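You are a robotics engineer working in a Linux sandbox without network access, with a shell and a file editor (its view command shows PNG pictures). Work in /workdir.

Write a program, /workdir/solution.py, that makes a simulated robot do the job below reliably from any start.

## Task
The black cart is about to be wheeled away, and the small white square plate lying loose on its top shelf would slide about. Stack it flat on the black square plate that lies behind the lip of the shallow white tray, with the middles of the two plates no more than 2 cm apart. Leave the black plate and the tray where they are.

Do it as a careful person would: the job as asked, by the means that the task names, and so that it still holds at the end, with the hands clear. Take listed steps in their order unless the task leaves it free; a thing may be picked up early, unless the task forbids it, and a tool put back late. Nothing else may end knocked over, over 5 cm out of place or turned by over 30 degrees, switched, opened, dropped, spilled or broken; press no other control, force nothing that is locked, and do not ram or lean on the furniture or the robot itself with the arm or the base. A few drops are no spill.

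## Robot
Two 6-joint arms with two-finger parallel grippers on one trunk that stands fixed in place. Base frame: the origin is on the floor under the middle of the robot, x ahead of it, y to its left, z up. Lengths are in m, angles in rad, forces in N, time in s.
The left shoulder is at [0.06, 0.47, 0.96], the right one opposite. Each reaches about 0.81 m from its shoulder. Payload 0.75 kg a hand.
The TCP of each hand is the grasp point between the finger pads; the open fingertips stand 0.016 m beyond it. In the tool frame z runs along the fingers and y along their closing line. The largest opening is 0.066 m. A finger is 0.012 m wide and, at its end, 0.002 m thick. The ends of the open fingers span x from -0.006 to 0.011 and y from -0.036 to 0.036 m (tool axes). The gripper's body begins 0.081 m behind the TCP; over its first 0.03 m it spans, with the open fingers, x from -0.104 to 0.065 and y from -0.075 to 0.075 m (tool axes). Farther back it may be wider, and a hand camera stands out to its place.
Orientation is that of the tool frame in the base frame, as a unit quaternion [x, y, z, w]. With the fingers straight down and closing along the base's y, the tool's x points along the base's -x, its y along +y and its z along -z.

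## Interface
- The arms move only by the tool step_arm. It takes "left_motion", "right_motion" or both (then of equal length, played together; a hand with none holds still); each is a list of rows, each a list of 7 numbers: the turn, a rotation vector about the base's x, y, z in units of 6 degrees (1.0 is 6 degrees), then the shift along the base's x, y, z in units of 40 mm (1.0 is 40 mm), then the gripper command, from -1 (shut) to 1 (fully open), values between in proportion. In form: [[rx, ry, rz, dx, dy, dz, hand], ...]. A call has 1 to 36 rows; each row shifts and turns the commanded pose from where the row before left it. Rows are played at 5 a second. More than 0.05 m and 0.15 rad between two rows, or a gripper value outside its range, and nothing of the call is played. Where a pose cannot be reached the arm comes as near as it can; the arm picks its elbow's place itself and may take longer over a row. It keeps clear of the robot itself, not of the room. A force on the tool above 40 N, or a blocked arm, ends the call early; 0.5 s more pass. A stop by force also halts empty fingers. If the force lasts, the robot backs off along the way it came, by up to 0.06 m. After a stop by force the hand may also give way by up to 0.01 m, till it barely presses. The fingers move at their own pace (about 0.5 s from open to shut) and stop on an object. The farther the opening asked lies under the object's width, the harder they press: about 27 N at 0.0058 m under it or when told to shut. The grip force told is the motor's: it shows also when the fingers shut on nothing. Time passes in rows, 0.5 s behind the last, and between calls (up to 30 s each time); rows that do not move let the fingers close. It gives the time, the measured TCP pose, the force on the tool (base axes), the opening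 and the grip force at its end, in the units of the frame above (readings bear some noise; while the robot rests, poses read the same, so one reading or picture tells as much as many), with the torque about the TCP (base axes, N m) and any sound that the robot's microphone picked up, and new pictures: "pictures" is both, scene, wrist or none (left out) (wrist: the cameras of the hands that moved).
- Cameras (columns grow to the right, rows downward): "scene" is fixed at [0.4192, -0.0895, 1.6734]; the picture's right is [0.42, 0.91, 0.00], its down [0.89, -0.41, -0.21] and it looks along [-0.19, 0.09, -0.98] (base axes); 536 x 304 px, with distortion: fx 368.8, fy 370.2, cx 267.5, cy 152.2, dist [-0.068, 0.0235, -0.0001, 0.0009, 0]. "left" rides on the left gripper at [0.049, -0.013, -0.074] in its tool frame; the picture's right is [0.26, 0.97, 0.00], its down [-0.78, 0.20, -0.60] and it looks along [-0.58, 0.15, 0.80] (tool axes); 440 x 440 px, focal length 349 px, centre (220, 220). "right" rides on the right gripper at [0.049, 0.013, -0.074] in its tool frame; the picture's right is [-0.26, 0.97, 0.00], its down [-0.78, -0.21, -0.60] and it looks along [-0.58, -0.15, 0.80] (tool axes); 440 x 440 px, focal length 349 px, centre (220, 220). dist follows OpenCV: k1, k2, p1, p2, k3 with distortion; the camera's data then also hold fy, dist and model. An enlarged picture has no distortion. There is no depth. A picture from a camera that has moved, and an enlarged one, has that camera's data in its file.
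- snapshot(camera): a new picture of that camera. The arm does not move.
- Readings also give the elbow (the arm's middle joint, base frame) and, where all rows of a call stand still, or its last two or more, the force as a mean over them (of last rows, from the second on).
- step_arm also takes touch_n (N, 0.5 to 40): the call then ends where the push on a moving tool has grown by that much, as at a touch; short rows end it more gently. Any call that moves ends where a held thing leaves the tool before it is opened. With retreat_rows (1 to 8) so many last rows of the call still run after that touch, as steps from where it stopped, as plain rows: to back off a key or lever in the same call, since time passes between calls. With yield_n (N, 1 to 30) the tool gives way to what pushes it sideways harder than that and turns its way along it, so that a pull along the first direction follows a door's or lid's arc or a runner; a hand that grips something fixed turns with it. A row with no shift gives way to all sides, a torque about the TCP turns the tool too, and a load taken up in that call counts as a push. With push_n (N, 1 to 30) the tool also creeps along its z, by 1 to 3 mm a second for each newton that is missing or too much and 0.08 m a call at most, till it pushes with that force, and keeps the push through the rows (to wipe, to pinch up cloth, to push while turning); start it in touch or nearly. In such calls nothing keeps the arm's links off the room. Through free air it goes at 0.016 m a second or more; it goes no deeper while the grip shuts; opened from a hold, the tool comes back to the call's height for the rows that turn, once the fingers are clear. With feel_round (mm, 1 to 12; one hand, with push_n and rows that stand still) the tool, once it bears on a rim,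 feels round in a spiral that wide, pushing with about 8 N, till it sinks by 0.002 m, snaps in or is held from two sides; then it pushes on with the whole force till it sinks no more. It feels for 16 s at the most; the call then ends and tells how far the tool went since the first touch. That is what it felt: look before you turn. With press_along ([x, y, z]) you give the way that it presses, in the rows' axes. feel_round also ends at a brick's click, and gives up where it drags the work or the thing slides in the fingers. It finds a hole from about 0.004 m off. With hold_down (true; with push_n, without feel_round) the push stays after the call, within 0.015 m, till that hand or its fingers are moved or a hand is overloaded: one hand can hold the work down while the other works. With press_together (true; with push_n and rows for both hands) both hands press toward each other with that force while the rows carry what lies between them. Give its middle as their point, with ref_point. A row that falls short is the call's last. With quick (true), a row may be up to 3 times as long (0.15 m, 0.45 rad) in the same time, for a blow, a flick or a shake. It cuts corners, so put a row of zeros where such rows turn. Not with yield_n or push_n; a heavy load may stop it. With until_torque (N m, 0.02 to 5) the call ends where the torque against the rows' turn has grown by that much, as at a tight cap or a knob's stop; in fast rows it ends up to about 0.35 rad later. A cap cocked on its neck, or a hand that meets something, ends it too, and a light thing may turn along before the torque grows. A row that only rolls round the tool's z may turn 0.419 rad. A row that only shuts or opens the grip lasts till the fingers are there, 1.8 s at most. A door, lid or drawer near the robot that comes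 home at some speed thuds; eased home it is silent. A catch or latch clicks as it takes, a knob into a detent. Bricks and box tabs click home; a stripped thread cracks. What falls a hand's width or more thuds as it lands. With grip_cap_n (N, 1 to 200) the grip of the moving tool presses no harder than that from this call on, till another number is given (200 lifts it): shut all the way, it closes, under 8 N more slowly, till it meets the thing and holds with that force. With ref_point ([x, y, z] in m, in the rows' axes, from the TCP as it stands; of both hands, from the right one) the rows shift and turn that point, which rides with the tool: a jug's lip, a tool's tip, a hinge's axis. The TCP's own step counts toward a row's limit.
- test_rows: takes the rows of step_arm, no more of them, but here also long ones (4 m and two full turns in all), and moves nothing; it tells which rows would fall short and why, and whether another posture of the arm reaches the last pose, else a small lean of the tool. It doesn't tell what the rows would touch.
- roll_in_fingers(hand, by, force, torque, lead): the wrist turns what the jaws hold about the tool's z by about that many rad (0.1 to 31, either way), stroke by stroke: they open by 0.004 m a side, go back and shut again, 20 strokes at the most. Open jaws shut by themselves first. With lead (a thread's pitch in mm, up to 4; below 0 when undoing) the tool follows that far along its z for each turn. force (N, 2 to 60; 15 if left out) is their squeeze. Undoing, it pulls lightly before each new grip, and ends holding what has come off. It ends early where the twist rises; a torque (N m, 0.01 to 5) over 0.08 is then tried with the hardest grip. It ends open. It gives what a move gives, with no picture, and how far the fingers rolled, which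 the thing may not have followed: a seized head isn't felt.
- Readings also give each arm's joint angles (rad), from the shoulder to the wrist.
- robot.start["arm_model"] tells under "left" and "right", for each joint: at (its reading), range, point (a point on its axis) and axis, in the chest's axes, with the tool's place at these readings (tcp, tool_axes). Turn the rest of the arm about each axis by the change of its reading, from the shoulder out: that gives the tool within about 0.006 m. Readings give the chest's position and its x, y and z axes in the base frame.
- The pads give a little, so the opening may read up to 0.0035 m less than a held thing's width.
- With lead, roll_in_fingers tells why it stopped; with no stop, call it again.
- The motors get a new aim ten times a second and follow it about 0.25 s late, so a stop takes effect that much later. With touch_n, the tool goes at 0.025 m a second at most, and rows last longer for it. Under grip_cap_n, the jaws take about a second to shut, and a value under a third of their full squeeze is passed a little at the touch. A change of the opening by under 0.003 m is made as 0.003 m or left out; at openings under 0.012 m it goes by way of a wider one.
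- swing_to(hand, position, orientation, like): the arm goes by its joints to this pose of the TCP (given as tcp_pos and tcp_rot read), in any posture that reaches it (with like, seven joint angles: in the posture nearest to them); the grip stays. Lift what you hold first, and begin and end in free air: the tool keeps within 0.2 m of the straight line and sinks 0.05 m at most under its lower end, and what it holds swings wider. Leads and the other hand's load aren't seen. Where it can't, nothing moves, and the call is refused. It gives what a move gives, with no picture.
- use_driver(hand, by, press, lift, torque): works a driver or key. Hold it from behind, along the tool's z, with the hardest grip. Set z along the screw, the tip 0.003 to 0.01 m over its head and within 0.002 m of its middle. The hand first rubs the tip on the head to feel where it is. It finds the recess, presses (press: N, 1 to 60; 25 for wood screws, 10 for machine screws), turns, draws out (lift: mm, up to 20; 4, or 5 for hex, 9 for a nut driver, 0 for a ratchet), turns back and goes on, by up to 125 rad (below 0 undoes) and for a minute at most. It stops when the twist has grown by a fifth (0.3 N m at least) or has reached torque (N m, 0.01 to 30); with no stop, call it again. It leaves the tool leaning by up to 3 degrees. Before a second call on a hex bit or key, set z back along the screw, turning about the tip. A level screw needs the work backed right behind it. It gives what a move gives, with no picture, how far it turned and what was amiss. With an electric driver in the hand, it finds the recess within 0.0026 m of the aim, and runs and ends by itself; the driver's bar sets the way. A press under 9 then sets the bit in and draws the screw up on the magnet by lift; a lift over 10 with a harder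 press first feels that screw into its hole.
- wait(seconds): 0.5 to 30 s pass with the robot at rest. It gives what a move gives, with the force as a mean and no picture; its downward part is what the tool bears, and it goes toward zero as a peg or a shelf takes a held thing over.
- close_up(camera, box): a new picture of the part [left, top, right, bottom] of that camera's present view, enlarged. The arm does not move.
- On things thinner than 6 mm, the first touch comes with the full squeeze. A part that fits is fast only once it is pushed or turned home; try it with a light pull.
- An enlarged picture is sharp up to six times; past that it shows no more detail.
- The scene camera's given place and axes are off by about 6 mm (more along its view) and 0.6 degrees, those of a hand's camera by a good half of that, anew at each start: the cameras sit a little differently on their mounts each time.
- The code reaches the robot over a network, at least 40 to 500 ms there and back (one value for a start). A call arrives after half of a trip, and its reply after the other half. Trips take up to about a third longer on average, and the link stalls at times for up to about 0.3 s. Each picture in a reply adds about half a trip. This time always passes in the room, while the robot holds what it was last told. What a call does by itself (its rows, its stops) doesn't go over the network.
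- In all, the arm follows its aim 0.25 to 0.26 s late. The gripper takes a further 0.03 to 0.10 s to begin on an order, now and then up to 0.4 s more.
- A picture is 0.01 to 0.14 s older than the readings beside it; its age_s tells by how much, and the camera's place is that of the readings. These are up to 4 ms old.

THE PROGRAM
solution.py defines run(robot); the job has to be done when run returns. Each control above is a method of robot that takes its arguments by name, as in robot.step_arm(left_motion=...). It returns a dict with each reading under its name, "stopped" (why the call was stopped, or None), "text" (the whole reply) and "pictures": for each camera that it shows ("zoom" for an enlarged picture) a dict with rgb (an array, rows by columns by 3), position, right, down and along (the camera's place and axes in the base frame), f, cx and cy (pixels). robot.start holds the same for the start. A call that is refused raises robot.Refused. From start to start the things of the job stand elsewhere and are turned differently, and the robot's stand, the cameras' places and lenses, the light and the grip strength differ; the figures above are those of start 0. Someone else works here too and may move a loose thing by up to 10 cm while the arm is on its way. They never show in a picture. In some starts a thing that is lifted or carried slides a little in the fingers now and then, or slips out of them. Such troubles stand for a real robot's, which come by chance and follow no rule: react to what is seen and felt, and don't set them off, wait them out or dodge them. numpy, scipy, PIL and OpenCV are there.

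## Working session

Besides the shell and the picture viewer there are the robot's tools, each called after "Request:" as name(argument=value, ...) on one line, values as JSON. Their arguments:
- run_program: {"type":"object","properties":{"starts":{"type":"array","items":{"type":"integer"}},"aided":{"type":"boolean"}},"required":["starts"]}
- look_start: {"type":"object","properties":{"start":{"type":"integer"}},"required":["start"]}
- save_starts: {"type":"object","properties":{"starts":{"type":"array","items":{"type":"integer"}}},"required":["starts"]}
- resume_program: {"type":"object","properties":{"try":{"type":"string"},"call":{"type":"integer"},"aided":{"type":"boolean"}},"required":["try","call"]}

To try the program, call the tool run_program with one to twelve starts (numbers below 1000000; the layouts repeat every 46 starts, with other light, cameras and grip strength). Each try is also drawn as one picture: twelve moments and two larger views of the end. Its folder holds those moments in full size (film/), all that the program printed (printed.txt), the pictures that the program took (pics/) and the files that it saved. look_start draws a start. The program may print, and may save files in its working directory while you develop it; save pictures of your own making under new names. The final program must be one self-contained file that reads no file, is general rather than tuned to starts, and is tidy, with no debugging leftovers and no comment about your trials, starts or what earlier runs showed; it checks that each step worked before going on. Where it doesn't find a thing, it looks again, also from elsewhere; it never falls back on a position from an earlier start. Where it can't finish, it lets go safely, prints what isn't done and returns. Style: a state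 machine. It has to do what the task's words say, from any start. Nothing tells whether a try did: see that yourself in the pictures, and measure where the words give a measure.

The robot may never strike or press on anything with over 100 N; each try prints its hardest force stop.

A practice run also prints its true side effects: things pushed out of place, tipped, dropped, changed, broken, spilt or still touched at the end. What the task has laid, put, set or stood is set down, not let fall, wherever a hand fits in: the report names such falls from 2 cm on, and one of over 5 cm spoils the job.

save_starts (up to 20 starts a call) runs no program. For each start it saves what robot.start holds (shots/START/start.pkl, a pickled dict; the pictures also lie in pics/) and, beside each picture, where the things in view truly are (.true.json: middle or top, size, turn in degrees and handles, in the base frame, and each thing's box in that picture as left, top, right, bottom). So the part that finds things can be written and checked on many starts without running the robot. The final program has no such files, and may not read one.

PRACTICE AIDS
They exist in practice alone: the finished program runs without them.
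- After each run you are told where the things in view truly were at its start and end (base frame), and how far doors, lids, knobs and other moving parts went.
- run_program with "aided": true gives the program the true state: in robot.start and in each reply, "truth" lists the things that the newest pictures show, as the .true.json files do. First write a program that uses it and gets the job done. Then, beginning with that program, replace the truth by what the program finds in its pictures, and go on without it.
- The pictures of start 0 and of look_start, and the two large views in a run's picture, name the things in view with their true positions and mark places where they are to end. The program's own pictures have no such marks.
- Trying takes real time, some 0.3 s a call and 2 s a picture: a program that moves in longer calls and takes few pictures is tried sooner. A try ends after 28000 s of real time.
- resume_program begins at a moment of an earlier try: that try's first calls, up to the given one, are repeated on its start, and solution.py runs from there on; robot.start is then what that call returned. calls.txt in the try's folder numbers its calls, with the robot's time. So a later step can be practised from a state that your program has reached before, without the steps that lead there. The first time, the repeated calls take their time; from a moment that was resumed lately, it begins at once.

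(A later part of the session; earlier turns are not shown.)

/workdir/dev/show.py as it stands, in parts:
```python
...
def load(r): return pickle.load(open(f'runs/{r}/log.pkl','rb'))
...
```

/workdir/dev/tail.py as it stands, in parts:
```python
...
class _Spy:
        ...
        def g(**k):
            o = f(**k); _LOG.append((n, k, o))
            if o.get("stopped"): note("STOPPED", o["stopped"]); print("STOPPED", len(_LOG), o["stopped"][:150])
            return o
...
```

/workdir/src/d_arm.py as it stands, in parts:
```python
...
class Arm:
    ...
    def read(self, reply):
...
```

Request:
run_program(starts=[0,1,4,5,7,8,13,21,23,33,37,42], aided=true)

```text
start 0: the program ran to its end; ended at 50 s after 32 calls; force stops 0; side effects: none; picture: runs/011_start0/film.png
truly, at the start (base frame, m): plastic specimen middle [0.383, 0.02, 0.853], turned 0.0 degrees; plastic specimen middle [0.441, -0.13, 0.857], turned 2.0 degrees; specimen tray middle [0.403, -0.13, 0.856], turned 0.0 degrees; led driver middle [0.398, -0.314, 0.869], turned -8.0 degrees; smoke sensor middle [0.6, -0.316, 0.872], turned 3.0 degrees; power supply middle [0.393, -0.47, 0.871], turned -2.0 degrees; relay box middle [0.586, -0.48, 0.875], turned 0.0 degrees
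truly, at the end (base frame, m): plastic specimen middle [0.44, -0.129, 0.863], turned 2.0 degrees; specimen tray middle [0.403, -0.13, 0.856], turned 0.0 degrees; power supply middle [0.393, -0.47, 0.871], turned -2.0 degrees; led driver middle [0.398, -0.314, 0.869], turned -8.0 degrees; relay box middle [0.586, -0.48, 0.875], turned 0.0 degrees

start 1: the program ran to its end; ended at 48 s after 34 calls; force stops 0; side effects: none; picture: runs/011_start1/film.png
truly, at the start (base frame, m): plastic specimen middle [0.4, -0.166, 0.853], turned 0.0 degrees; plastic specimen middle [0.458, -0.316, 0.857], turned 2.0 degrees; specimen tray middle [0.42, -0.316, 0.856], turned 0.0 degrees; led driver middle [0.415, -0.5, 0.869], turned -8.0 degrees; power supply middle [0.41, -0.656, 0.871], turned -2.0 degrees; smoke sensor middle [0.617, -0.502, 0.872], turned 3.0 degrees; relay box middle [0.603, -0.666, 0.875], turned 0.0 degrees
truly, at the end (base frame, m): plastic specimen middle [0.459, -0.315, 0.863], turned 2.0 degrees; plastic specimen middle [0.459, -0.315, 0.857], turned 2.0 degrees; specimen tray middle [0.42, -0.316, 0.856], turned 0.0 degrees; led driver middle [0.415, -0.499, 0.869], turned -8.0 degrees; power supply middle [0.41, -0.656, 0.871], turned -2.0 degrees; smoke sensor middle [0.617, -0.501, 0.872], turned 3.0 degrees; relay box middle [0.603, -0.666, 0.875], turned 0.0 degrees

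start 4: the program ran to its end; ended at 204 s after 99 calls; force stops 0; side effects: none; picture: runs/011_start4/film.png
truly, at the start (base frame, m): plastic specimen middle [0.511, 0.02, 0.853], turned 0.0 degrees; plastic specimen middle [0.569, -0.13, 0.857], turned 2.0 degrees; specimen tray middle [0.531, -0.13, 0.856], turned 0.0 degrees; led driver middle [0.526, -0.314, 0.869], turned -8.0 degrees; power supply middle [0.521, -0.47, 0.871], turned -2.0 degrees
truly, at the end (base frame, m): plastic specimen middle [0.571, -0.127, 0.863], turned -9.0 degrees; plastic specimen middle [0.569, -0.127, 0.857], turned 2.0 degrees; specimen tray middle [0.531, -0.128, 0.856], turned 0.0 degrees; power supply middle [0.521, -0.468, 0.871], turned -2.0 degrees; led driver middle [0.526, -0.311, 0.869], turned -8.0 degrees

start 5: the program ran to its end; ended at 63 s after 34 calls; force stops 0; side effects: none; picture: runs/011_start5/film.png
truly, at the start (base frame, m): plastic specimen middle [0.35, 0.208, 0.853], turned 0.0 degrees; plastic specimen middle [0.408, 0.058, 0.857], turned 2.0 degrees; specimen tray middle [0.37, 0.058, 0.856], turned 0.0 degrees; led driver middle [0.365, -0.126, 0.869], turned -8.0 degrees; smoke sensor middle [0.567, -0.128, 0.872], turned 3.0 degrees; power supply middle [0.36, -0.282, 0.871], turned -2.0 degrees; relay box middle [0.553, -0.292, 0.875], turned 0.0 degrees
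truly, at the end (base frame, m): plastic specimen middle [0.408, 0.058, 0.863], turned 2.0 degrees; plastic specimen middle [0.405, 0.057, 0.857], turned 3.0 degrees; specimen tray middle [0.37, 0.058, 0.856], turned 0.0 degrees; power supply middle [0.36, -0.283, 0.871], turned -2.0 degrees; relay box middle [0.553, -0.293, 0.875], turned 0.0 degrees

start 7: the program ran to its end; ended at 50 s after 32 calls; force stops 0; side effects: none; picture: runs/011_start7/film.png
truly, at the start (base frame, m): plastic specimen middle [0.4, 0.104, 0.853], turned 0.0 degrees; plastic specimen middle [0.458, -0.046, 0.857], turned 2.0 degrees; specimen tray middle [0.42, -0.046, 0.856], turned 0.0 degrees; led driver middle [0.415, -0.23, 0.869], turned -8.0 degrees; power supply middle [0.41, -0.386, 0.871], turned -2.0 degrees; smoke sensor middle [0.617, -0.232, 0.872], turned 3.0 degrees; relay box middle [0.603, -0.396, 0.875], turned 0.0 degrees
truly, at the end (base frame, m): plastic specimen middle [0.462, -0.049, 0.863], turned 12.0 degrees; plastic specimen middle [0.461, -0.047, 0.857], turned 2.0 degrees; specimen tray middle [0.42, -0.046, 0.856], turned 0.0 degrees; power supply middle [0.41, -0.386, 0.871], turned -2.0 degrees; relay box middle [0.603, -0.397, 0.875], turned 0.0 degrees; led driver middle [0.415, -0.23, 0.869], turned -8.0 degrees

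start 8: the program ran to its end; ended at 125 s after 59 calls; force stops 0; side effects: none; picture: runs/011_start8/film.png
truly, at the start (base frame, m): plastic specimen middle [0.564, 0.02, 0.853], turned 0.0 degrees; plastic specimen middle [0.622, -0.13, 0.857], turned 2.0 degrees; specimen tray middle [0.584, -0.13, 0.856], turned 0.0 degrees; led driver middle [0.579, -0.314, 0.869], turned -8.0 degrees; power supply middle [0.574, -0.47, 0.871], turned -2.0 degrees
truly, at the end (base frame, m): plastic specimen middle [0.624, -0.132, 0.863], turned -78.0 degrees; plastic specimen middle [0.622, -0.132, 0.857], turned 2.0 degrees; specimen tray middle [0.584, -0.132, 0.856], turned 0.0 degrees; power supply middle [0.574, -0.472, 0.871], turned -2.0 degrees; led driver middle [0.579, -0.315, 0.869], turned -8.0 degrees

start 13: the program ran to its end; ended at 62 s after 33 calls; force stops 0; side effects: none; picture: runs/011_start13/film.png
truly, at the start (base frame, m): plastic specimen middle [0.522, 0.02, 0.853], turned 0.0 degrees; plastic specimen middle [0.58, -0.13, 0.857], turned 2.0 degrees; specimen tray middle [0.542, -0.13, 0.856], turned 0.0 degrees; led driver middle [0.537, -0.314, 0.869], turned -8.0 degrees; power supply middle [0.532, -0.47, 0.871], turned -2.0 degrees
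truly, at the end (base frame, m): plastic specimen middle [0.584, -0.129, 0.863], turned -89.0 degrees; plastic specimen middle [0.58, -0.126, 0.857], turned 2.0 degrees; specimen tray middle [0.542, -0.129, 0.856], turned 0.0 degrees; power supply middle [0.532, -0.469, 0.871], turned -2.0 degrees; led driver middle [0.537, -0.313, 0.869], turned -8.0 degrees

start 21: the program ran to its end; ended at 107 s after 60 calls; force stops 0; side effects: none; picture: runs/011_start21/film.png
truly, at the start (base frame, m): plastic specimen middle [0.533, 0.07, 0.853], turned 0.0 degrees; plastic specimen middle [0.591, -0.08, 0.857], turned 2.0 degrees; specimen tray middle [0.553, -0.08, 0.856], turned 0.0 degrees; led driver middle [0.548, -0.264, 0.869], turned -8.0 degrees; power supply middle [0.543, -0.42, 0.871], turned -2.0 degrees
truly, at the end (base frame, m): plastic specimen middle [0.594, -0.084, 0.863], turned -78.0 degrees; plastic specimen middle [0.591, -0.084, 0.857], turned 2.0 degrees; specimen tray middle [0.553, -0.084, 0.856], turned 0.0 degrees; power supply middle [0.543, -0.424, 0.871], turned -2.0 degrees; led driver middle [0.548, -0.268, 0.869], turned -8.0 degrees

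start 23: the program ran to its end; ended at 47 s after 32 calls; force stops 0; side effects: none; picture: runs/011_start23/film.png
truly, at the start (base frame, m): plastic specimen middle [0.297, 0.02, 0.853], turned 0.0 degrees; plastic specimen middle [0.355, -0.13, 0.857], turned 2.0 degrees; specimen tray middle [0.317, -0.13, 0.856], turned 0.0 degrees; led driver middle [0.312, -0.314, 0.869], turned -8.0 degrees; smoke sensor middle [0.514, -0.316, 0.872], turned 3.0 degrees; power supply middle [0.307, -0.47, 0.871], turned -2.0 degrees; relay box middle [0.5, -0.48, 0.875], turned 0.0 degrees
truly, at the end (base frame, m): plastic specimen middle [0.354, -0.129, 0.863], turned 3.0 degrees; plastic specimen middle [0.352, -0.13, 0.857], turned 2.0 degrees; specimen tray middle [0.317, -0.129, 0.856], turned 0.0 degrees; power supply middle [0.307, -0.469, 0.871], turned -2.0 degrees; relay box middle [0.5, -0.479, 0.875], turned 0.0 degrees; led driver middle [0.312, -0.313, 0.869], turned -8.0 degrees; smoke sensor middle [0.514, -0.315, 0.872], turned 3.0 degrees

start 33: the program ran to its end; ended at 90 s after 57 calls; force stops 0; side effects: none; picture: runs/011_start33/film.png
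truly, at the start (base frame, m): plastic specimen middle [0.569, 0.07, 0.853], turned 0.0 degrees; plastic specimen middle [0.627, -0.08, 0.857], turned 2.0 degrees; specimen tray middle [0.589, -0.08, 0.856], turned 0.0 degrees; led driver middle [0.584, -0.264, 0.869], turned -8.0 degrees; power supply middle [0.579, -0.42, 0.871], turned -2.0 degrees
truly, at the end (base frame, m): plastic specimen middle [0.63, -0.081, 0.863], turned -70.0 degrees; plastic specimen middle [0.627, -0.082, 0.857], turned 2.0 degrees; specimen tray middle [0.589, -0.082, 0.856], turned 0.0 degrees; power supply middle [0.579, -0.422, 0.871], turned -2.0 degrees

start 37: the program ran to its end; ended at 97 s after 57 calls; force stops 0; side effects: none; picture: runs/011_start37/film.png
truly, at the start (base frame, m): plastic specimen middle [0.503, 0.07, 0.853], turned 0.0 degrees; plastic specimen middle [0.561, -0.08, 0.857], turned 2.0 degrees; specimen tray middle [0.523, -0.08, 0.856], turned 0.0 degrees; led driver middle [0.518, -0.264, 0.869], turned -8.0 degrees
truly, at the end (base frame, m): plastic specimen middle [0.563, -0.08, 0.863], turned -87.0 degrees; plastic specimen middle [0.561, -0.079, 0.857], turned 2.0 degrees; specimen tray middle [0.523, -0.079, 0.856], turned 0.0 degrees; power supply middle [0.513, -0.42, 0.871], turned -2.0 degrees; led driver middle [0.518, -0.263, 0.869], turned -8.0 degrees

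start 42: the program ran to its end; ended at 50 s after 32 calls; force stops 0; side effects: none; picture: runs/011_start42/film.png
truly, at the start (base frame, m): plastic specimen middle [0.323, -0.03, 0.853], turned 0.0 degrees; plastic specimen middle [0.381, -0.18, 0.857], turned 2.0 degrees; specimen tray middle [0.343, -0.18, 0.856], turned 0.0 degrees; led driver middle [0.338, -0.364, 0.869], turned -8.0 degrees; power supply middle [0.333, -0.52, 0.871], turned -2.0 degrees; smoke sensor middle [0.54, -0.366, 0.872], turned 3.0 degrees; relay box middle [0.526, -0.53, 0.875], turned 0.0 degrees
truly, at the end (base frame, m): plastic specimen middle [0.379, -0.178, 0.863], turned 2.0 degrees; plastic specimen middle [0.378, -0.18, 0.857], turned 2.0 degrees; specimen tray middle [0.343, -0.18, 0.856], turned 0.0 degrees; power supply middle [0.333, -0.52, 0.871], turned -2.0 degrees; relay box middle [0.526, -0.53, 0.875], turned 0.0 degrees; led driver middle [0.338, -0.363, 0.869], turned -8.0 degrees; smoke sensor middle [0.54, -0.365, 0.872], turned 3.0 degrees
```

```bash
cd /workdir && cat > dev/sum.py <<'E'
import sys,glob,pickle,re,numpy as np
np.set_printoptions(precision=0,suppress=True)
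for d in sorted(sum((glob.glob(f'runs/{a}_*') for a in sys.argv[1:]),[]),key=lambda d:(d[:8],int(d.split('start')[1]))):
    st,log=pickle.load(open(d+'/log.pkl','rb'));t=open(d+'/out.txt').read()
    F=max(np.linalg.norm(o[h+'_contact_force']) for _,_,o in log for h in('left','right') if h+'_contact_force' in o)
    c=lambda w:len(re.findall(r'^\d+ '+w,t,re.M));g=lambda p:[float(x) for x in re.findall(p,t)] or [np.nan]
    plans=re.findall(r'plan \S+ (\w)\w+ \w+ lean (\d+)\S+ back -?(\d+)\S+ (-?\d+)\S+ (-?\d+)\S+ (\S+) \S+\n\d+ DESCEND',t)
    print(d[5:].replace('start',''),'F%.0f'%F,'surv',c('SURVEY'),'servo',c('servo'),'sight %.2f'%min(g(r'sight \w+ (\S+)')),'grasp %.2f'%min(g(r'grasp (\d\S+)')),'peep %.2f %.2f'%(max(g(r'peep \d+ (\S+)')),min(g(r'peep \d+ \S+ \d+ (\S+)'))),'bare %.2f'%g(r'black \d\S+ (\S+)')[-1],(re.findall(r'white at (\[.*\])',t) or [''])[-1],[' '.join(p) for p in plans],re.findall(r'^(\d+ (?:SETBACK|stop|implaus|Trace).{0,70})',t,re.M)[:5])
E
python3 dev/sum.py 011
```

```text
011_0 F22 surv 2 servo 3 sight 0.95 grasp 0.84 peep 0.04 0.67 bare 0.03 [-1.2  0.1  6. ] ['r 26 0 91 92 0.523'] []
011_1 F18 surv 2 servo 4 sight 0.94 grasp 0.87 peep 0.00 1.00 bare 0.04 [ 2.3 -1.1  6. ] ['r 0 0 3 2 0.477'] []
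011_4 F32 surv 4 servo 9 sight 0.93 grasp 0.81 peep 0.02 0.43 bare 0.13 [-1.7 -0.4  6. ] ['r 40 15 90 82 0.567', 'r 40 15 90 82 0.571', 'r 40 15 90 82 0.572'] ['23 SETBACK the black plate has been moved', '55 SETBACK the black plate has been moved']
011_5 F23 surv 2 servo 4 sight 0.92 grasp 0.88 peep 0.00 0.99 bare 0.09 [-0.1 -0.6  6. ] ['l 10 0 -88 -88 0.382'] []
011_7 F26 surv 2 servo 3 sight 0.90 grasp 0.83 peep 0.03 0.80 bare 0.08 [ 3.4 -3.2  6. ] ['l 36 8 -89 -78 0.417'] []
011_8 F32 surv 3 servo 7 sight 0.87 grasp 0.80 peep 0.05 0.93 bare 0.05 [ 0.6 -2.9  6. ] ['l 40 15 -3 -45 0.574', 'r 40 8 46 12 0.550'] []
011_13 F30 surv 2 servo 3 sight 0.92 grasp 0.83 peep 0.01 0.98 bare 0.10 [0.8 2.4 6. ] ['r 40 15 88 2 0.572'] []
011_21 F27 surv 3 servo 7 sight 0.87 grasp 0.84 peep 0.06 0.94 bare 0.16 [ 1.5 -1.5  6. ] ['l 32 0 -3 -45 0.535', 'r 40 8 46 11 0.546'] []
011_23 F22 surv 2 servo 3 sight 0.96 grasp 0.89 peep 0.00 0.98 bare 0.07 [ 0.2 -1.1  6. ] ['r 10 0 86 92 0.525'] []
011_33 F31 surv 3 servo 7 sight 0.89 grasp 0.80 peep 0.11 0.82 bare 0.18 [1.2 2.5 6. ] ['l 36 15 -2 -45 0.550', 'r 40 15 45 20 0.577'] []
011_37 F27 surv 3 servo 7 sight 0.88 grasp 0.81 peep 0.01 0.99 bare 0.10 [ 0.4 -0.4  6. ] ['l 26 0 -0 -45 0.539', 'r 40 8 45 2 0.545'] []
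011_42 F23 surv 2 servo 3 sight 0.91 grasp 0.86 peep 0.00 0.98 bare 0.09 [-2.   1.1  6. ] ['r 0 0 92 92 0.534'] []
```

```bash
cd /workdir && ls && wc -l src/*.py && cat src/a_head.py src/b_vision.py
```

```text
dev
pics
runs
shots
solution.py
src
start0
  100 src/a_head.py
  261 src/b_vision.py
  115 src/c_map.py
  229 src/d_arm.py
  100 src/e_plan.py
  312 src/f_job.py
 1117 total
"""Stack the loose white plate on the black plate that lies in the tray.

The plate is barely narrower than the open gripper, and the arm's readings are
off by more than that margin. So each hand camera is first located against its
own fingers, and all fine moves are steered by the pose of a plate as that
camera sees it. The job itself is the state machine `Job` at the end.
"""
import enum
import itertools
from collections import Counter, namedtuple

import cv2
import numpy as np
from scipy.ndimage import map_coordinates
from scipy.optimize import least_squares, linprog
from scipy.spatial.transform import Rotation

# The cart and the things on it (m).
SHELF_Z, RIM_HIGH = 0.85, 0.025
SIDE, THICK = 0.06, 0.006
TRAY_LONG, TRAY_WIDE, TRAY_HIGH = 0.18, 0.10, 0.012
TRAY_FLOOR, TRAY_LIP = 0.004, 0.004
WHITE_Z = SHELF_Z + THICK / 2
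BLACK_Z = WHITE_Z + TRAY_FLOOR

# The gripper, in the tool frame. FINGER holds the corners of one shut finger,
# FINGER_EDGES the straight edges between them and how many points sample each,
# BODY the front corners of the gripper's housing.
FINGER = 1e-3 * np.array([
    [8.25, 0.05, 16.3], [-1.5, -0.1, 15.85], [-25.15, 6.47, -50.35],
    [15.15, 4.13, -20.3], [8.4, 1.95, 15.7], [15.6, 17.63, -20.25],
    [1.95, 1.86, -1.55], [7.55, 4.87, -30.3], [-15.55, 6.67, -50.35]])
FINGER_EDGES = [(0, 1, 6), (1, 2, 24), (0, 3, 14), (4, 5, 14), (6, 7, 10), (6, 8, 10)]
TIP = FINGER[:2].mean(axis=0)
BODY = np.array(list(itertools.product([-0.104, 0.065], [-0.075, 0.075], [-0.081])))
OPENING = 0.066
SIGN = {"left": 1, "right": -1}

UP = np.array([0.0, 0.0, 1.0])
DEG = np.pi / 180


# ---------------------------------------------------------------- geometry

def turn(vector):
    return cv2.Rodrigues(np.asarray(vector, float))[0]


def turn_vector(matrix):
    return Rotation.from_matrix(matrix).as_rotvec()


def wrap(angle, period):
    return (angle + period / 2) % period - period / 2


def flat_distance(a, b):
    return float(np.hypot(a[0] - b[0], a[1] - b[1]))


class Pose:
    """A rigid transform: position p and axes R."""

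    def __init__(self, p, R=None):
        self.p = np.array(p, float)
        self.R = np.eye(3) if R is None else np.array(R, float)

    @classmethod
    def level(cls, x, y, z, yaw):
        return cls([x, y, z], turn(yaw * UP))

    def __matmul__(self, other):
        return Pose(self.p + self.R @ other.p, self.R @ other.R)

    def __call__(self, points):
        return np.asarray(points) @ self.R.T + self.p

    @property
    def inv(self):
        return Pose(-self.R.T @ self.p, self.R.T)

    @property
    def yaw(self):
        return float(np.arctan2(self.R[1, 0], self.R[0, 0]))

    @property
    def tilt(self):
        return float(np.arccos(np.clip(self.R[2, 2], -1, 1)))

    def shifted(self, by):
        return Pose(self.p + by, self.R)

    def nudged(self, x):
        """Shifted by x[:3] mm and turned about its own origin by x[3:6] degrees."""
        return Pose(self.p + 1e-3 * x[:3], turn(DEG * x[3:6]) @ self.R)

    def squared_to(self, other):
        """The same square plate, with its sides named as `other` names them."""
        quarters = np.round((self.inv @ other).yaw / (np.pi / 2))
        return self @ Pose.level(0, 0, 0, quarters * np.pi / 2)


# ------------------------------------------------------------------ vision

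class Picture:
    """A picture with its lens. Points are given in the camera's own frame."""

    def __init__(self, data):
        rgb = np.ascontiguousarray(data["rgb"])
        self.f = np.array([data["f"], data.get("fy", data["f"])])
        self.c = np.array([data["cx"], data["cy"]]) - 0.5
        if data.get("dist") is not None:
            lens = np.array([[self.f[0], 0, self.c[0]], [0, self.f[1], self.c[1]], [0, 0, 1]])
            rgb = cv2.undistort(rgb, lens, np.array(data["dist"], float))
        self.rgb = rgb
        self.raw = rgb.astype(np.float32).mean(axis=2)
        self.grey = cv2.GaussianBlur(self.raw, (0, 0), 0.8)
        low, high = np.percentile(self.grey[::2, ::2], [15, 99])
        self.white = np.clip(5 * (self.grey - low) / max(high - low, 30) - 1.1, 0, 1)
        self.pose = Pose(data["position"], np.c_[data["right"], data["down"], data["along"]])
        self.clear = np.zeros(self.grey.shape, np.uint8)
        self.clear[3:-3, 3:-3] = 1

    def project(self, points):
        return points[..., :2] / np.maximum(points[..., 2:], 0.005) * self.f + self.c

    def shows(self, pixels):
        return map_coordinates(self.clear, [pixels[..., 1], pixels[..., 0]], order=0) > 0

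    def silhouette(self, pixels, grown=0):
        """The mask of these pixels' hull, grown or shrunk by so many pixels."""
        mask = np.zeros_like(self.clear)
        hull = cv2.convexHull(pixels.round().astype(np.int32))
        cv2.fillConvexPoly(mask, hull, 1)
        cv2.polylines(mask, [hull], True, int(grown >= 0), 2 * abs(grown) + 1)
        return mask > 0

    def hide_fingers(self, mount, width):
        for corners in finger_corners(width):
            root = corners[4] + 1.25 * (corners[5] - corners[4])
            outline = self.project(mount.inv(np.vstack([corners, root])))
            low = [[outline[-1, 0], 2 * self.grey.shape[0]]]
            self.clear[self.silhouette(np.vstack([outline, low]), 3)] = 0


def find_edges(image, pixels, normals, span):
    """The steepest step within `span` px along each normal: its place and its slope."""
    offsets = np.arange(-span - 0.5, span + 0.6, 0.25)
    path = pixels[:, None] + normals[:, None] * offsets[:, None]
    values = map_coordinates(image, [path[..., 1], path[..., 0]], order=1, mode="nearest")
    slopes = np.abs(values[:, 4:] - values[:, :-4])
    offsets = offsets[2:-2]
    best, slope = slopes.argmax(axis=1), slopes.max(axis=1)
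    weights = np.maximum(slopes - 0.6 * slope[:, None], 0) + 1e-9
    weights *= np.abs(offsets - offsets[best, None]) <= 1.5
    shift = (weights * offsets).sum(axis=1) / weights.sum(axis=1)
    slope[(best == 0) | (best == len(offsets) - 1)] = 0
    return pixels + normals * shift[:, None], slope


def unit_normals(starts, ends):
    along = ends - starts
    along = along / (np.linalg.norm(along, axis=-1, keepdims=True) + 1e-9)
    return np.stack([along[..., 1], -along[..., 0]], axis=-1)


def softened(residuals, scale):
    """Residuals whose squares add up to the Cauchy loss."""
    return np.sign(residuals) * scale * np.sqrt(np.log1p((residuals / scale) ** 2))


def nominal_mount(hand):
    """The hand camera's given pose in the tool frame."""
    s = SIGN[hand]
    axes = [[0.2561 * s, -0.7758, -0.5766], [0.9666, 0.2054 * s, 0.1529 * s], [0, -0.5966, 0.8026]]
    return Pose([0.049, -0.013 * s, -0.074], Rotation.from_matrix(axes).as_matrix())


def finger_corners(width):
    corners = FINGER + [0, width / 2, 0]
    return np.array([corners, corners * [1, -1, 1]])


def finger_samples(width):
    """Points on the fingers' edges, and beside each a second one on the same edge."""
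    points, ahead = [], []
    for corners in finger_corners(width):
        for a, b, count in FINGER_EDGES:
            share = np.linspace(0.15, 0.9, count)[:, None]
            points.append(corners[a] + share * (corners[b] - corners[a]))
            ahead.append(points[-1] + 0.05 * (corners[b] - corners[a]))
    return np.array([np.vstack(points), np.vstack(ahead)])


def locate_camera(hand, shots):
    """The camera's true pose in the tool frame, from (picture, opening) pairs.

    The fingers stay put in the pictures while all else changes. Returns the pose
    and the share of the fingers' edges that some picture confirms.
    """
    nominal = nominal_mount(hand)
    lens = shots[0][0]
    images = [np.sqrt(cv2.GaussianBlur(picture.grey, (0, 0), 0.6) + 10) for picture, _ in shots]
    samples = finger_samples(np.median([width for _, width in shots]))

    field = 0
    for image in images:
        gx, gy = cv2.Sobel(image, -1, 1, 0) / 8, cv2.Sobel(image, -1, 0, 1) / 8
        field += np.dstack([gx * gx - gy * gy, 2 * gx * gy]) / (gx * gx + gy * gy + 0.0025)[..., None]
    field = np.pad(cv2.GaussianBlur(field, (0, 0), 2.5), ((1, 1), (1, 1), (0, 0)))
    across = np.arange(-9, 9.1, 0.75)
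    seen_from = nominal.inv(samples[:, ::2])
    candidates = []
    for depth in np.arange(-18, 18.1, 1.5):
        shifts = 1e-3 * np.array(list(itertools.product(across, across, [depth])))
        pixels, ahead = lens.project(seen_from[:, None] - shifts[:, None])
        nx, ny = np.moveaxis(unit_normals(pixels, ahead), -1, 0)
        index = np.clip(pixels.round().astype(int) + 1, 0, np.array(field.shape[1::-1]) - 1)
        values = field[index[..., 1], index[..., 0]]
        scores = (values[..., 0] * (nx * nx - ny * ny) + values[..., 1] * 2 * nx * ny).sum(axis=1)
        candidates.append((scores.max(), shifts[scores.argmax()]))
    x = np.r_[1e3 * nominal.R @ max(candidates, key=lambda c: c[0])[1], 0, 0, 0]

    for span in (6, 4, 2):
        pixels, ahead = lens.project(nominal.nudged(x).inv(samples))
        inside = ((pixels > 6) & (pixels < 2 * lens.c - 6)).all(axis=1)
        edges = [find_edges(image, pixels, unit_normals(pixels, ahead), span) for image in images]
        found = np.array([points for points, _ in edges])
        usable = np.array([(slope > 0.08) & inside for _, slope in edges])

        def gaps(x):
            pixels, ahead = lens.project(nominal.nudged(x).inv(samples))
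            return ((found - pixels) * unit_normals(pixels, ahead)).sum(axis=-1)

        x = least_squares(lambda x: np.r_[softened(gaps(x)[usable], span / 4) / np.sqrt(len(shots)),
                                          x[:3] / 5, x[3:] / 0.3], x, method="lm").x
    confirmed = (usable & (np.abs(gaps(x)) < 0.8)).any(axis=0)
    return nominal.nudged(x), confirmed.sum() / max(inside.sum(), 1)


# Corners 0-3 run round the plate's top, 4-7 lie under them.
PLATE_CORNERS = np.array([[x, y, z] for z in (1, -1) for x, y in ((1, -1), (1, 1), (-1, 1), (-1, -1))]
                         ) * [SIDE, SIDE, THICK] / 2
NEXT_CORNER = np.array([1, 2, 3, 0, 5, 6, 7, 4])
DIRECTIONS = 16

Fit = namedtuple("Fit", "pose score")


def crisp_edges(picture):
    """For each direction of its normal, how clearly a sharp straight edge runs through each pixel.

    A faint sharp edge counts like a strong one and soft shading not at all, so
    that the white plate shows against the white tray.
    """
    y, x = np.mgrid[-10:11, -10:11]
    slopes = []
    for width, angle in itertools.product((1, 2.5), np.arange(DIRECTIONS) * np.pi / DIRECTIONS):
        across, along = x * np.cos(angle) + y * np.sin(angle), y * np.cos(angle) - x * np.sin(angle)
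        kernel = across * np.exp(-(across / width) ** 2 / 2 - (along / 4) ** 2 / 2)
        slopes.append(np.abs(cv2.filter2D(picture.raw, -1, kernel / (kernel * across).sum())))
    fine, broad = np.split(np.array(slopes), 2)
    grain = 0.25 + 2.5 * float(np.percentile(fine[:, ::8, ::8], 40))
    crisp = np.maximum(fine - 1.2 * broad, 0) ** 2 * (fine > 0.75 * fine.max(axis=0))
    return crisp / (crisp + grain ** 2)


class PlateFinder:
    """Finds a plate's pose in one picture's camera frame."""

    def __init__(self, picture):
        self.picture = picture
        edges = crisp_edges(picture) * picture.clear
        self.maps = {}
        for slack in (5, 2, 0):
            disc = cv2.getStructuringElement(cv2.MORPH_ELLIPSE, (2 * slack + 3,) * 2)
            maps = [cv2.GaussianBlur(cv2.dilate(layer, disc), (0, 0), 0.6 + slack / 2) for layer in edges]
            self.maps[slack] = np.where(picture.clear, maps, np.float32(0.45))

    def cells(self, pixels):
        index = np.clip(pixels + 0.5, 0, np.array(self.picture.grey.shape[::-1]) - 1).astype(int)
        return index[..., 1], index[..., 0]

    def corners(self, guess, nudges):
        turns = Rotation.from_rotvec(DEG * nudges[:, 3:]).as_matrix()
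        return self.picture.project(guess(PLATE_CORNERS @ turns.transpose(0, 2, 1) + 1e-3 * nudges[:, None, :3]))

    def rate(self, corners, dark, slack):
        """How well each set of corner pixels fits a plate in the picture, 1 at best."""
        ends = corners[:, NEXT_CORNER]
        normals = unit_normals(corners, ends)
        layer = np.round(np.arctan2(normals[..., 1], normals[..., 0]) * DIRECTIONS / np.pi).astype(int)
        shares = np.linspace(0.07, 0.93, 8 if slack else 20)[:, None, None, None]
        edges = self.maps[slack][(layer % DIRECTIONS, *self.cells(corners + shares * (ends - corners)))].mean(axis=0)
        side_shows = ((corners[:, 4:] - corners[:, :4]) * normals[:, :4]).sum(axis=-1) < 0
        sides = np.where(side_shows, 0.25 * edges[:, :4] + 0.75 * edges[:, 4:], edges[:, :4])
        middle = corners[:, :4].mean(axis=1, keepdims=True)
        rim = np.hstack([corners[:, :4], (corners + ends)[:, :4] / 2, middle])
        cells = self.cells(middle + 0.75 * (rim - middle))
        wrong = np.abs(self.picture.white[cells] - (not dark)) * self.picture.clear[cells]
        return sides.mean(axis=1) - np.maximum(wrong.mean(axis=1) - 0.12, 0)

    def search(self, guess, spread, dark):
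        """Hill-climb from the best of many poses within `spread` (mm, degrees) of the guess."""
        random = np.random.default_rng(0)
        moves = (self.corners(guess, np.eye(6)) - self.corners(guess, np.zeros((1, 6)))).reshape(6, -1)
        x = random.uniform(-1, 1, (20000, 6)) * spread
        for slack, climbers in ((5, 120), (2, 40), (0, 6)):
            def rate(x):
                beyond = np.maximum(np.abs(x) / spread - 1, 0).sum(axis=1)
                return self.rate(self.corners(guess, x), dark, slack) - 0.2 * beyond

            x = x[np.argsort(-rate(x))[:climbers]]
            shape = np.linalg.cholesky(np.linalg.inv(
                moves @ moves.T / (1.5 + 1.5 * slack) ** 2 + np.diag(16 / np.square(spread))))
            for _ in range(8):
                tried = x[:, None] + random.normal(size=(climbers, 16, 6)) @ shape.T
                tried[:, 0] = x
                x = tried[np.arange(climbers), rate(tried.reshape(-1, 6)).reshape(climbers, -1).argmax(axis=1)]
        return [guess @ Pose([0, 0, 0]).nudged(nudge) for nudge in x[np.argsort(-rate(x))[:3]]]

    def refine(self, guess):
        """Fit the plate's outline to the nearest edges, to a fraction of a pixel."""
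        picture, x = self.picture, np.zeros(6)
        for image, span in ((np.log(picture.grey + 8), 3), (picture.grey, 2)):
            corners = self.corners(guess, x[None])[0]
            hull = cv2.convexHull(np.float32(corners), returnPoints=False).ravel()
            rows = []
            for a, b in zip(hull, np.roll(hull, -1)):
                count = int(np.linalg.norm(PLATE_CORNERS[a] - PLATE_CORNERS[b]) / 0.0024)
                rows += [(a, b, share) for share in np.linspace(0, 1, count + 2)[1:-1]]
            a, b, share = (np.array(column) for column in zip(*rows))
            pixels = corners[a] + share[:, None] * (corners[b] - corners[a])
            normals = unit_normals(corners[a], corners[b])
            found = find_edges(image, pixels, normals, span)[0]
            slope = find_edges(picture.grey, found, normals, 2)[1]
            weights = picture.shows(pixels) * picture.shows(found) * slope ** 2 / (slope ** 2 + 9)

            def residuals(x):
                corners = self.corners(guess, x[None])[0]
                gaps = ((found - corners[a]) * unit_normals(corners[a], corners[b])).sum(axis=-1)
                return np.r_[weights * softened(gaps, span / 4), x / 4]

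            x = least_squares(residuals, x, method="lm", max_nfev=100, ftol=1e-4).x
        return guess @ Pose([0, 0, 0]).nudged(x)

    def find(self, guess, spread, dark=False):
        poses = [self.refine(pose) for pose in self.search(guess, np.array(spread, float), dark)]
        fits = [Fit(pose, float(self.rate(self.picture.project(pose(PLATE_CORNERS))[None], dark, 0)[0]))
                for pose in poses]
        return max(fits, key=lambda fit: fit.score)


def black_shows(picture, black, held):
    """Whether the black plate peeps out from under the held one where it should (camera frame)."""
    corners = picture.project(black(PLATE_CORNERS))
    free = (picture.clear > 0) & ~picture.silhouette(picture.project(held(PLATE_CORNERS)), 4)
    inside = picture.white[free & picture.silhouette(corners, -4)]
    around = picture.white[free & picture.silhouette(corners, 30) & ~picture.silhouette(corners, 12)]
    note("peep", inside.size, inside.mean(), around.size, around.mean())
    return (inside.size < 500 or inside.mean() < 0.5) and (around.size < 500 or around.mean() > 0.5)
```

```bash
cd /workdir && cat src/c_map.py src/d_arm.py
```

```text
# ------------------------------------------------------------------ layout

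FOOTPRINT = np.mgrid[-1:1:25j, -1:1:25j, 0:1].reshape(3, -1).T * SIDE / 2

Match = namedtuple("Match", "pose score")


class ShelfMap:
    """A picture redrawn as seen from straight above: rows along x, columns along y."""

    def __init__(self, picture, middle, half, step):
        self.step = step
        axes = [m + np.arange(-h, h, step) for m, h in zip(middle, half)]
        x, y = np.meshgrid(*axes, indexing="ij")
        self.points = np.dstack([x, y, np.full_like(x, SHELF_Z + TRAY_FLOOR + THICK)])
        pixels = picture.project(picture.pose.inv(self.points)).astype(np.float32)
        low, high = np.percentile(picture.rgb[picture.clear > 0][::3], [20, 99.7], axis=0)
        rgb = cv2.remap(picture.rgb, pixels[..., 0], pixels[..., 1], cv2.INTER_LINEAR)
        self.seen = picture.shows(pixels)
        self.shade = ((rgb - low) / np.maximum(high - low, 30)).min(axis=2)
        self.white = np.clip(4 * self.shade - 1, 0, 1) * self.seen
        self.dark = (1 - self.white) * self.seen

    def inside(self, pose, length, width):
        local = np.abs(pose.inv(self.points))
        return (local[..., 0] < length / 2) & (local[..., 1] < width / 2)

    def match(self, within, around, size, z, yaws, band=None, allowed=True):
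        """The rectangle with the best mean of `within` inside less `around` just outside.

        With `band`, only that much of the rectangle's border counts as inside.
        """
        margin = 0.01
        half = int((np.hypot(*size) / 2 + 1.5 * margin) / self.step)
        x, y = np.mgrid[-half:half + 1, -half:half + 1] * self.step
        best = Match(None, -np.inf)
        for yaw in yaws:
            c, s = np.cos(yaw), np.sin(yaw)
            depth = np.minimum(size[0] / 2 - abs(c * x + s * y), size[1] / 2 - abs(c * y - s * x))
            outer, body, core = (np.clip((depth - d) / self.step + 0.5, 0, 1)
                                 for d in (-margin, 0, band or max(size)))
            gain, loss = (cv2.filter2D(np.float32(image), -1, kernel / kernel.sum(),
                                       borderType=cv2.BORDER_CONSTANT)
                          for image, kernel in ((within, body - core), (around, outer - body)))
            scores = np.where(allowed, gain - loss, -9)
            peak = np.unravel_index(scores.argmax(), scores.shape)
            if scores[peak] > best.score:
                best = Match(Pose.level(*self.points[peak][:2], z, yaw), float(scores[peak]))
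        return best

    def find_tray(self, yaws):
        return self.match(self.white, self.white, (TRAY_LONG, TRAY_WIDE), SHELF_Z, yaws, band=0.012)

    def find_black(self, tray):
        room = self.inside(tray, TRAY_LONG - SIDE, TRAY_WIDE - SIDE)
        yaws = tray.yaw + np.arange(-44, 45, 2) * DEG
        return self.match(self.dark, self.dark, (SIDE, SIDE), BLACK_Z, yaws, allowed=room)

    def find_white(self, tray):
        """The white plate where it lies on the bare shelf."""
        stray = self.white * ~self.inside(tray, TRAY_LONG + 0.006, TRAY_WIDE + 0.006)
        return self.match(stray - self.dark, stray, (SIDE, SIDE), WHITE_Z, np.arange(-45, 45, 3) * DEG)

    def bare_black(self, tray):
        """How much of a black plate's area shows inside the tray."""
        black = (self.shade < 0.2) | ~self.seen
        inner = self.inside(tray, TRAY_LONG - 0.016, TRAY_WIDE - 0.016)
        return float((black & inner).sum() * (self.step / SIDE) ** 2)


def find_white_on_tray(picture, tray):
    """The white plate where it lies in the tray or on its lip, as a level pose, or None."""
    finder, camera = PlateFinder(picture), picture.pose
    guesses = [tray @ Pose([x, y, TRAY_HIGH]) for x in (-0.07, 0, 0.07) for y in (-0.044, 0.044)]
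    fit = max((finder.find(camera.inv @ guess, [36, 45, 8, 12, 12, 45]) for guess in guesses),
              key=lambda fit: fit.score)
    note("on tray", fit.score)
    if fit.score < 0.83:
        return None
    ray = camera.R @ fit.pose.p
    middle = camera.p + ray * (BLACK_Z + THICK - camera.p[2]) / ray[2]
    return Pose.level(*middle, (camera @ fit.pose).yaw)


class Layout(namedtuple("Layout", "tray black")):
    """The poses of the tray and of the black plate in it."""

    def shifted(self, by):
        return Layout(self.tray.shifted(by), self.black.shifted(by))

    def depth_in_tray(self, points):
        local = np.abs(self.tray.inv(points))
        return np.minimum(TRAY_LONG / 2 - local[:, 0], TRAY_WIDE / 2 - local[:, 1])

    def ground(self, points):
        """The height of what lies under each point."""
        depth = self.depth_in_tray(points)
        on_black = np.abs(self.black.inv(points)[:, :2]).max(axis=1) < SIDE / 2
        return SHELF_Z + np.select([on_black, depth > TRAY_LIP, depth > 0],
                                   [TRAY_FLOOR + THICK, TRAY_FLOOR, TRAY_HIGH], 0.0)

    def clear_of_tray(self, plate, margin):
        return self.depth_in_tray(plate(FOOTPRINT)).max() < -margin

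    def settle(self, plate):
        """How a plate comes to rest when it is lowered from this level pose."""
        plane = np.c_[FOOTPRINT[:, :2], np.ones(len(FOOTPRINT))]
        dx, dy, z = linprog([0, 0, 1], A_ub=-plane, b_ub=-self.ground(plate(FOOTPRINT)),
                            bounds=(None, None)).x
        return Pose([*plate.p[:2], z + THICK / 2], plate.R @ turn([dy, -dx, 0]))

    def is_stacked(self, plate):
        return flat_distance(plate.p, self.black.p) < 0.012 and plate.tilt < 1 * DEG


# --------------------------------------------------------------------- arm

JOINTS = [0, 1, 3, 4, 5, 6]
JOINT_DOUBT = np.diag(np.array([0.7, 0.7, 0.7, 1.8, 1.3, 3.0]) * DEG) ** 2
SIGHTING_DOUBT = np.diag([0.0007, 0.35 * DEG, 0.35 * DEG]) ** 2
EASY_STRETCH, MAX_STRETCH = 0.52, 0.582
TRAVEL_Z = SHELF_Z + 0.17
PARKING = [(0.33, 0.55, 1.12), (0.22, 0.26, 1.12)]
OPEN, SHUT = 1.0, -1.0


class Interrupted(Exception):
    """A move ended early."""


def hand_axes(heading, lean):
    """Fingers down and leaning towards `heading`, with their closing line level."""
    return turn(heading * UP) @ turn([0, -lean, 0]) @ np.diag([-1.0, 1.0, -1.0])


def gap(a, b):
    """The shift and the turn that take pose a to pose b."""
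    return np.r_[b.p - a.p, turn_vector(b.R @ a.R.T)]


def rows_for(step, stride):
    """The rows that a shift and turn take at `stride` m, or three times as many rad, a row."""
    length = max(np.linalg.norm(step[:3]), np.linalg.norm(step[3:]) / 3)
    return max(1, int(np.ceil(length / stride)))


class Arm:
    """One arm, moved by its true pose as far as that is known.

    True joint angles are the readings `q` plus `error`, which is learned from
    plates that are seen lying level at a known height. Each joint trails its
    command by its friction, so the commands lead by as much.
    """

    def __init__(self, robot, hand):
        self.robot, self.hand = robot, hand
        model, chest = robot.start["arm_model"][hand], np.array(robot.start["chest position"])
        self.posture = list(model["at"])
        self.pivots = np.array(model["point"])[JOINTS] + chest
        self.axes = np.array(model["axis"])[JOINTS]
        self.tool = Pose(chest + model["tcp"], turn(turn_vector(np.transpose(model["tool_axes"]))))
        self.shoulder = self.pivots[1]
        self.error, self.doubt = np.zeros(6), JOINT_DOUBT
        self.way, self.trim = np.ones(6), np.zeros((2, 6))
        self.command, self.grip, self.mark = None, OPEN, None
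        self.mount, self.mount_quality = nominal_mount(hand), 0.0
        self.read(robot.start)
        self.q_sighted = self.q
        self.shots = [(Picture(robot.start["pictures"][hand]), self.width)]

    def forward(self, q):
        """The tool's pose at these joint angles, and its Jacobian."""
        link, axes, pivots = Pose([0, 0, 0]), [], []
        for axis, pivot, angle in zip(self.axes, self.pivots, q - np.array(self.posture)[JOINTS]):
            axes.append(link.R @ axis)
            pivots.append(link(pivot))
            link = link @ Pose(pivot, turn(axis * angle)) @ Pose(-pivot)
        pose = link @ self.tool
        return pose, np.c_[np.cross(axes, pose.p - pivots), axes].T

    def solve(self, goal, q):
        for _ in range(30):
            pose, jacobian = self.forward(q + self.error)
            miss = gap(pose, goal)
            if np.abs(miss).max() < 1e-5:
                break
            step = np.linalg.solve(jacobian.T @ jacobian + 1e-5 * np.eye(6), jacobian.T @ miss)
            q = q + step * min(1, 0.2 / np.abs(step).max())
        return q

    def read(self, reply):
        q = np.array(reply[f"{self.hand}_joint angles"])[JOINTS]
        told = Pose(reply[f"{self.hand}_tcp_pos"],
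                    Rotation.from_quat(reply[f"{self.hand}_tcp_rot"]).as_matrix())
        pose, jacobian = self.forward(q)
        weighted = jacobian.T * [25, 25, 25, 0.5, 0.5, 0.5]
        self.q = q + np.linalg.solve(weighted @ jacobian + np.eye(6), weighted @ gap(pose, told))
        self.width = reply[f"{self.hand}_width"]

    def pose_at(self, q):
        return self.forward(q + self.error)[0]

    @property
    def pose(self):
        return self.pose_at(self.q)

    @property
    def camera(self):
        return self.pose @ self.mount

    def to_wrist(self, pose):
        return pose([0, 0, -0.2]) - self.shoulder

    def stretch(self, pose):
        return float(np.linalg.norm(self.to_wrist(pose)))

    def drawn_in(self, pose, stretch):
        """The pose, shifted level towards the shoulder if it is stretched farther than that."""
        x, y, z = self.to_wrist(pose)
        share = min(1, np.sqrt(stretch ** 2 - z ** 2) / np.hypot(x, y))
        return pose.shifted((share - 1) * np.array([x, y, 0]))

    def aim(self, q):
        """The pose to command so that the joints, going their present way, come to rest at q."""
        out = np.hypot(*self.to_wrist(self.forward(q)[0])[:2])
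        sag = 1e-3 * np.array([0, -50 * out, -6, 0, -1.5, 0])
        friction = 1e-3 * np.array([2.5, 4 + 36 * out, 8.5, 3, 4, 2.5])
        return self.forward(q + sag + self.way * friction + np.where(self.way > 0, *self.trim))[0]

    def play(self, steps):
        rows = [[*(step[3:] / (6 * DEG)), *(step[:3] / 0.04), self.grip] for step in steps]
        for first in range(0, len(rows), 36):
            reply = self.robot.step_arm(
                **{f"{self.hand}_motion": np.array(rows[first:first + 36]).tolist()})
            self.read(reply)
            if reply["stopped"]:
                self.command = None
                raise Interrupted(reply["stopped"])

    def move(self, *goals, stride=0.012, touching=False):
        """Go straight from goal to goal, by `stride` a row."""
        if self.command is None:
            self.swing(self.aim(self.q))
        aims, start, wanted, held = [self.command], self.pose, self.q, self.q
        for goal in goals:
            goal = self.drawn_in(goal, MAX_STRETCH + 0.015)
            whole = gap(start, goal)
            for share in np.linspace(0, 1, rows_for(whole, stride) + 1)[1:]:
                wanted = self.solve(Pose(start.p + share * whole[:3],
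                                         turn(share * whole[3:]) @ start.R), wanted)
                reverses = (wanted - held) * self.way < -0.0012
                if reverses.any():
                    self.way = np.where(reverses, -self.way, self.way)
                    aims.append(self.aim(held))
                held = np.where((wanted - held) * self.way > 0, wanted, held)
                aims.append(self.aim(held))
            start = goal
        steps = []
        for step in map(gap, aims, aims[1:]):
            count = rows_for(step, 0.045)
            steps += [step / count] * count
        self.command = aims[-1]
        self.play(steps + [np.zeros(6)])
        if not touching:
            self.trim += 0.6 * np.clip(held - self.q, -0.01, 0.01) * [self.way > 0, self.way < 0]

    def swing(self, pose):
        reply = self.robot.swing_to(hand=self.hand, position=pose.p.tolist(), like=self.posture,
                                    orientation=Rotation.from_matrix(pose.R).as_quat().tolist())
        self.read(reply)
        self.command = None if reply["stopped"] else pose
        if reply["stopped"]:
            raise Interrupted(reply["stopped"])

    def park(self, spot=PARKING[0]):
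        """Rise clear of the cart, open the fingers and leave the scene camera's view."""
        parked = Pose(np.multiply(spot, [1, SIGN[self.hand], 1]), hand_axes(0, 0))
        if self.pose.p[2] < SHELF_Z + 0.06:
            self.move(self.pose.shifted(0.025 * UP), stride=0.006)
        self.grip = OPEN
        if self.pose.p[2] < TRAVEL_Z - 0.03:
            high = self.pose.shifted((TRAVEL_Z - self.pose.p[2]) * UP)
            self.move(self.drawn_in(high, EASY_STRETCH + 0.02), stride=0.025)
        if self.command is None or flat_distance(self.pose.p, parked.p) > 0.05:
            self.swing(parked)
        self.doubt = JOINT_DOUBT

    def set_grip(self, grip):
        self.grip = grip
        self.play([np.zeros(6)] * 4)

    @property
    def holding(self):
        return self.grip == SHUT and SIDE - 0.006 < self.width < SIDE + 0.003

    def picture(self):
        data = self.robot.snapshot(camera=self.hand)["pictures"][self.hand]
        if self.width > OPENING - 0.001 and (len(self.shots) < 4 or self.mount_quality < 0.9):
            self.shots = self.shots[-4:] + [(Picture(data), self.width)]
            self.mount, self.mount_quality = locate_camera(self.hand, self.shots)
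        picture = Picture(data)
        picture.hide_fingers(self.mount, self.width)
        return picture

    def sight(self, expected, level, dark=False):
        """Look for a plate near the `expected` pose. Returns its pose, or None.

        A plate that is known to lie `level` at the expected height corrects the arm.
        """
        finder, tilt = PlateFinder(self.picture()), 6 if level else 14
        fit = finder.find(self.camera.inv @ expected, [30, 30, 15, tilt, tilt, 12], dark)
        note("sight", dark, fit.score, gap(expected, self.camera @ fit.pose) / np.repeat([.001, DEG], 3), self.mount_quality)
        if fit.score < 0.78 or (level and not self.learn(fit.pose, expected.p[2])):
            return None
        plate = self.camera @ fit.pose
        return Pose.level(*plate.p[:2], expected.p[2], plate.yaw) if level else plate

    def learn(self, seen, z):
        """A Kalman step on `error` from a level plate at height z. False if that is implausible."""
        travel = np.abs(self.q - self.q_sighted).max()
        doubt = self.doubt + JOINT_DOUBT * (0.002 + 0.1 * travel)
        pose, jacobian = self.forward(self.q + self.error)
        plate = self.camera @ seen
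        rise = jacobian[2] + np.cross(jacobian[3:].T, plate.p - pose.p)[:, 2]
        effect = np.vstack([rise, jacobian[3:5]])
        miss = np.r_[z - plate.p[2], np.cross(plate.R[:, 2], UP)[:2]]
        weight = np.linalg.inv(effect @ doubt @ effect.T + SIGHTING_DOUBT)
        if miss @ weight @ miss > 50:
            note("implausible", miss @ weight @ miss)
            return False
        gain = doubt @ effect.T @ weight
        self.error, self.doubt = self.error + gain @ miss, doubt - gain @ effect @ doubt
        self.q_sighted = self.q
        return True

    def remember(self, pose):
        """Keep a nearby pose by the joint readings, so that it outlasts changes of `error`."""
        self.mark = self.q, self.pose.inv @ pose

    def recall(self):
        q, pose = self.mark
        return self.pose_at(q) @ pose
```

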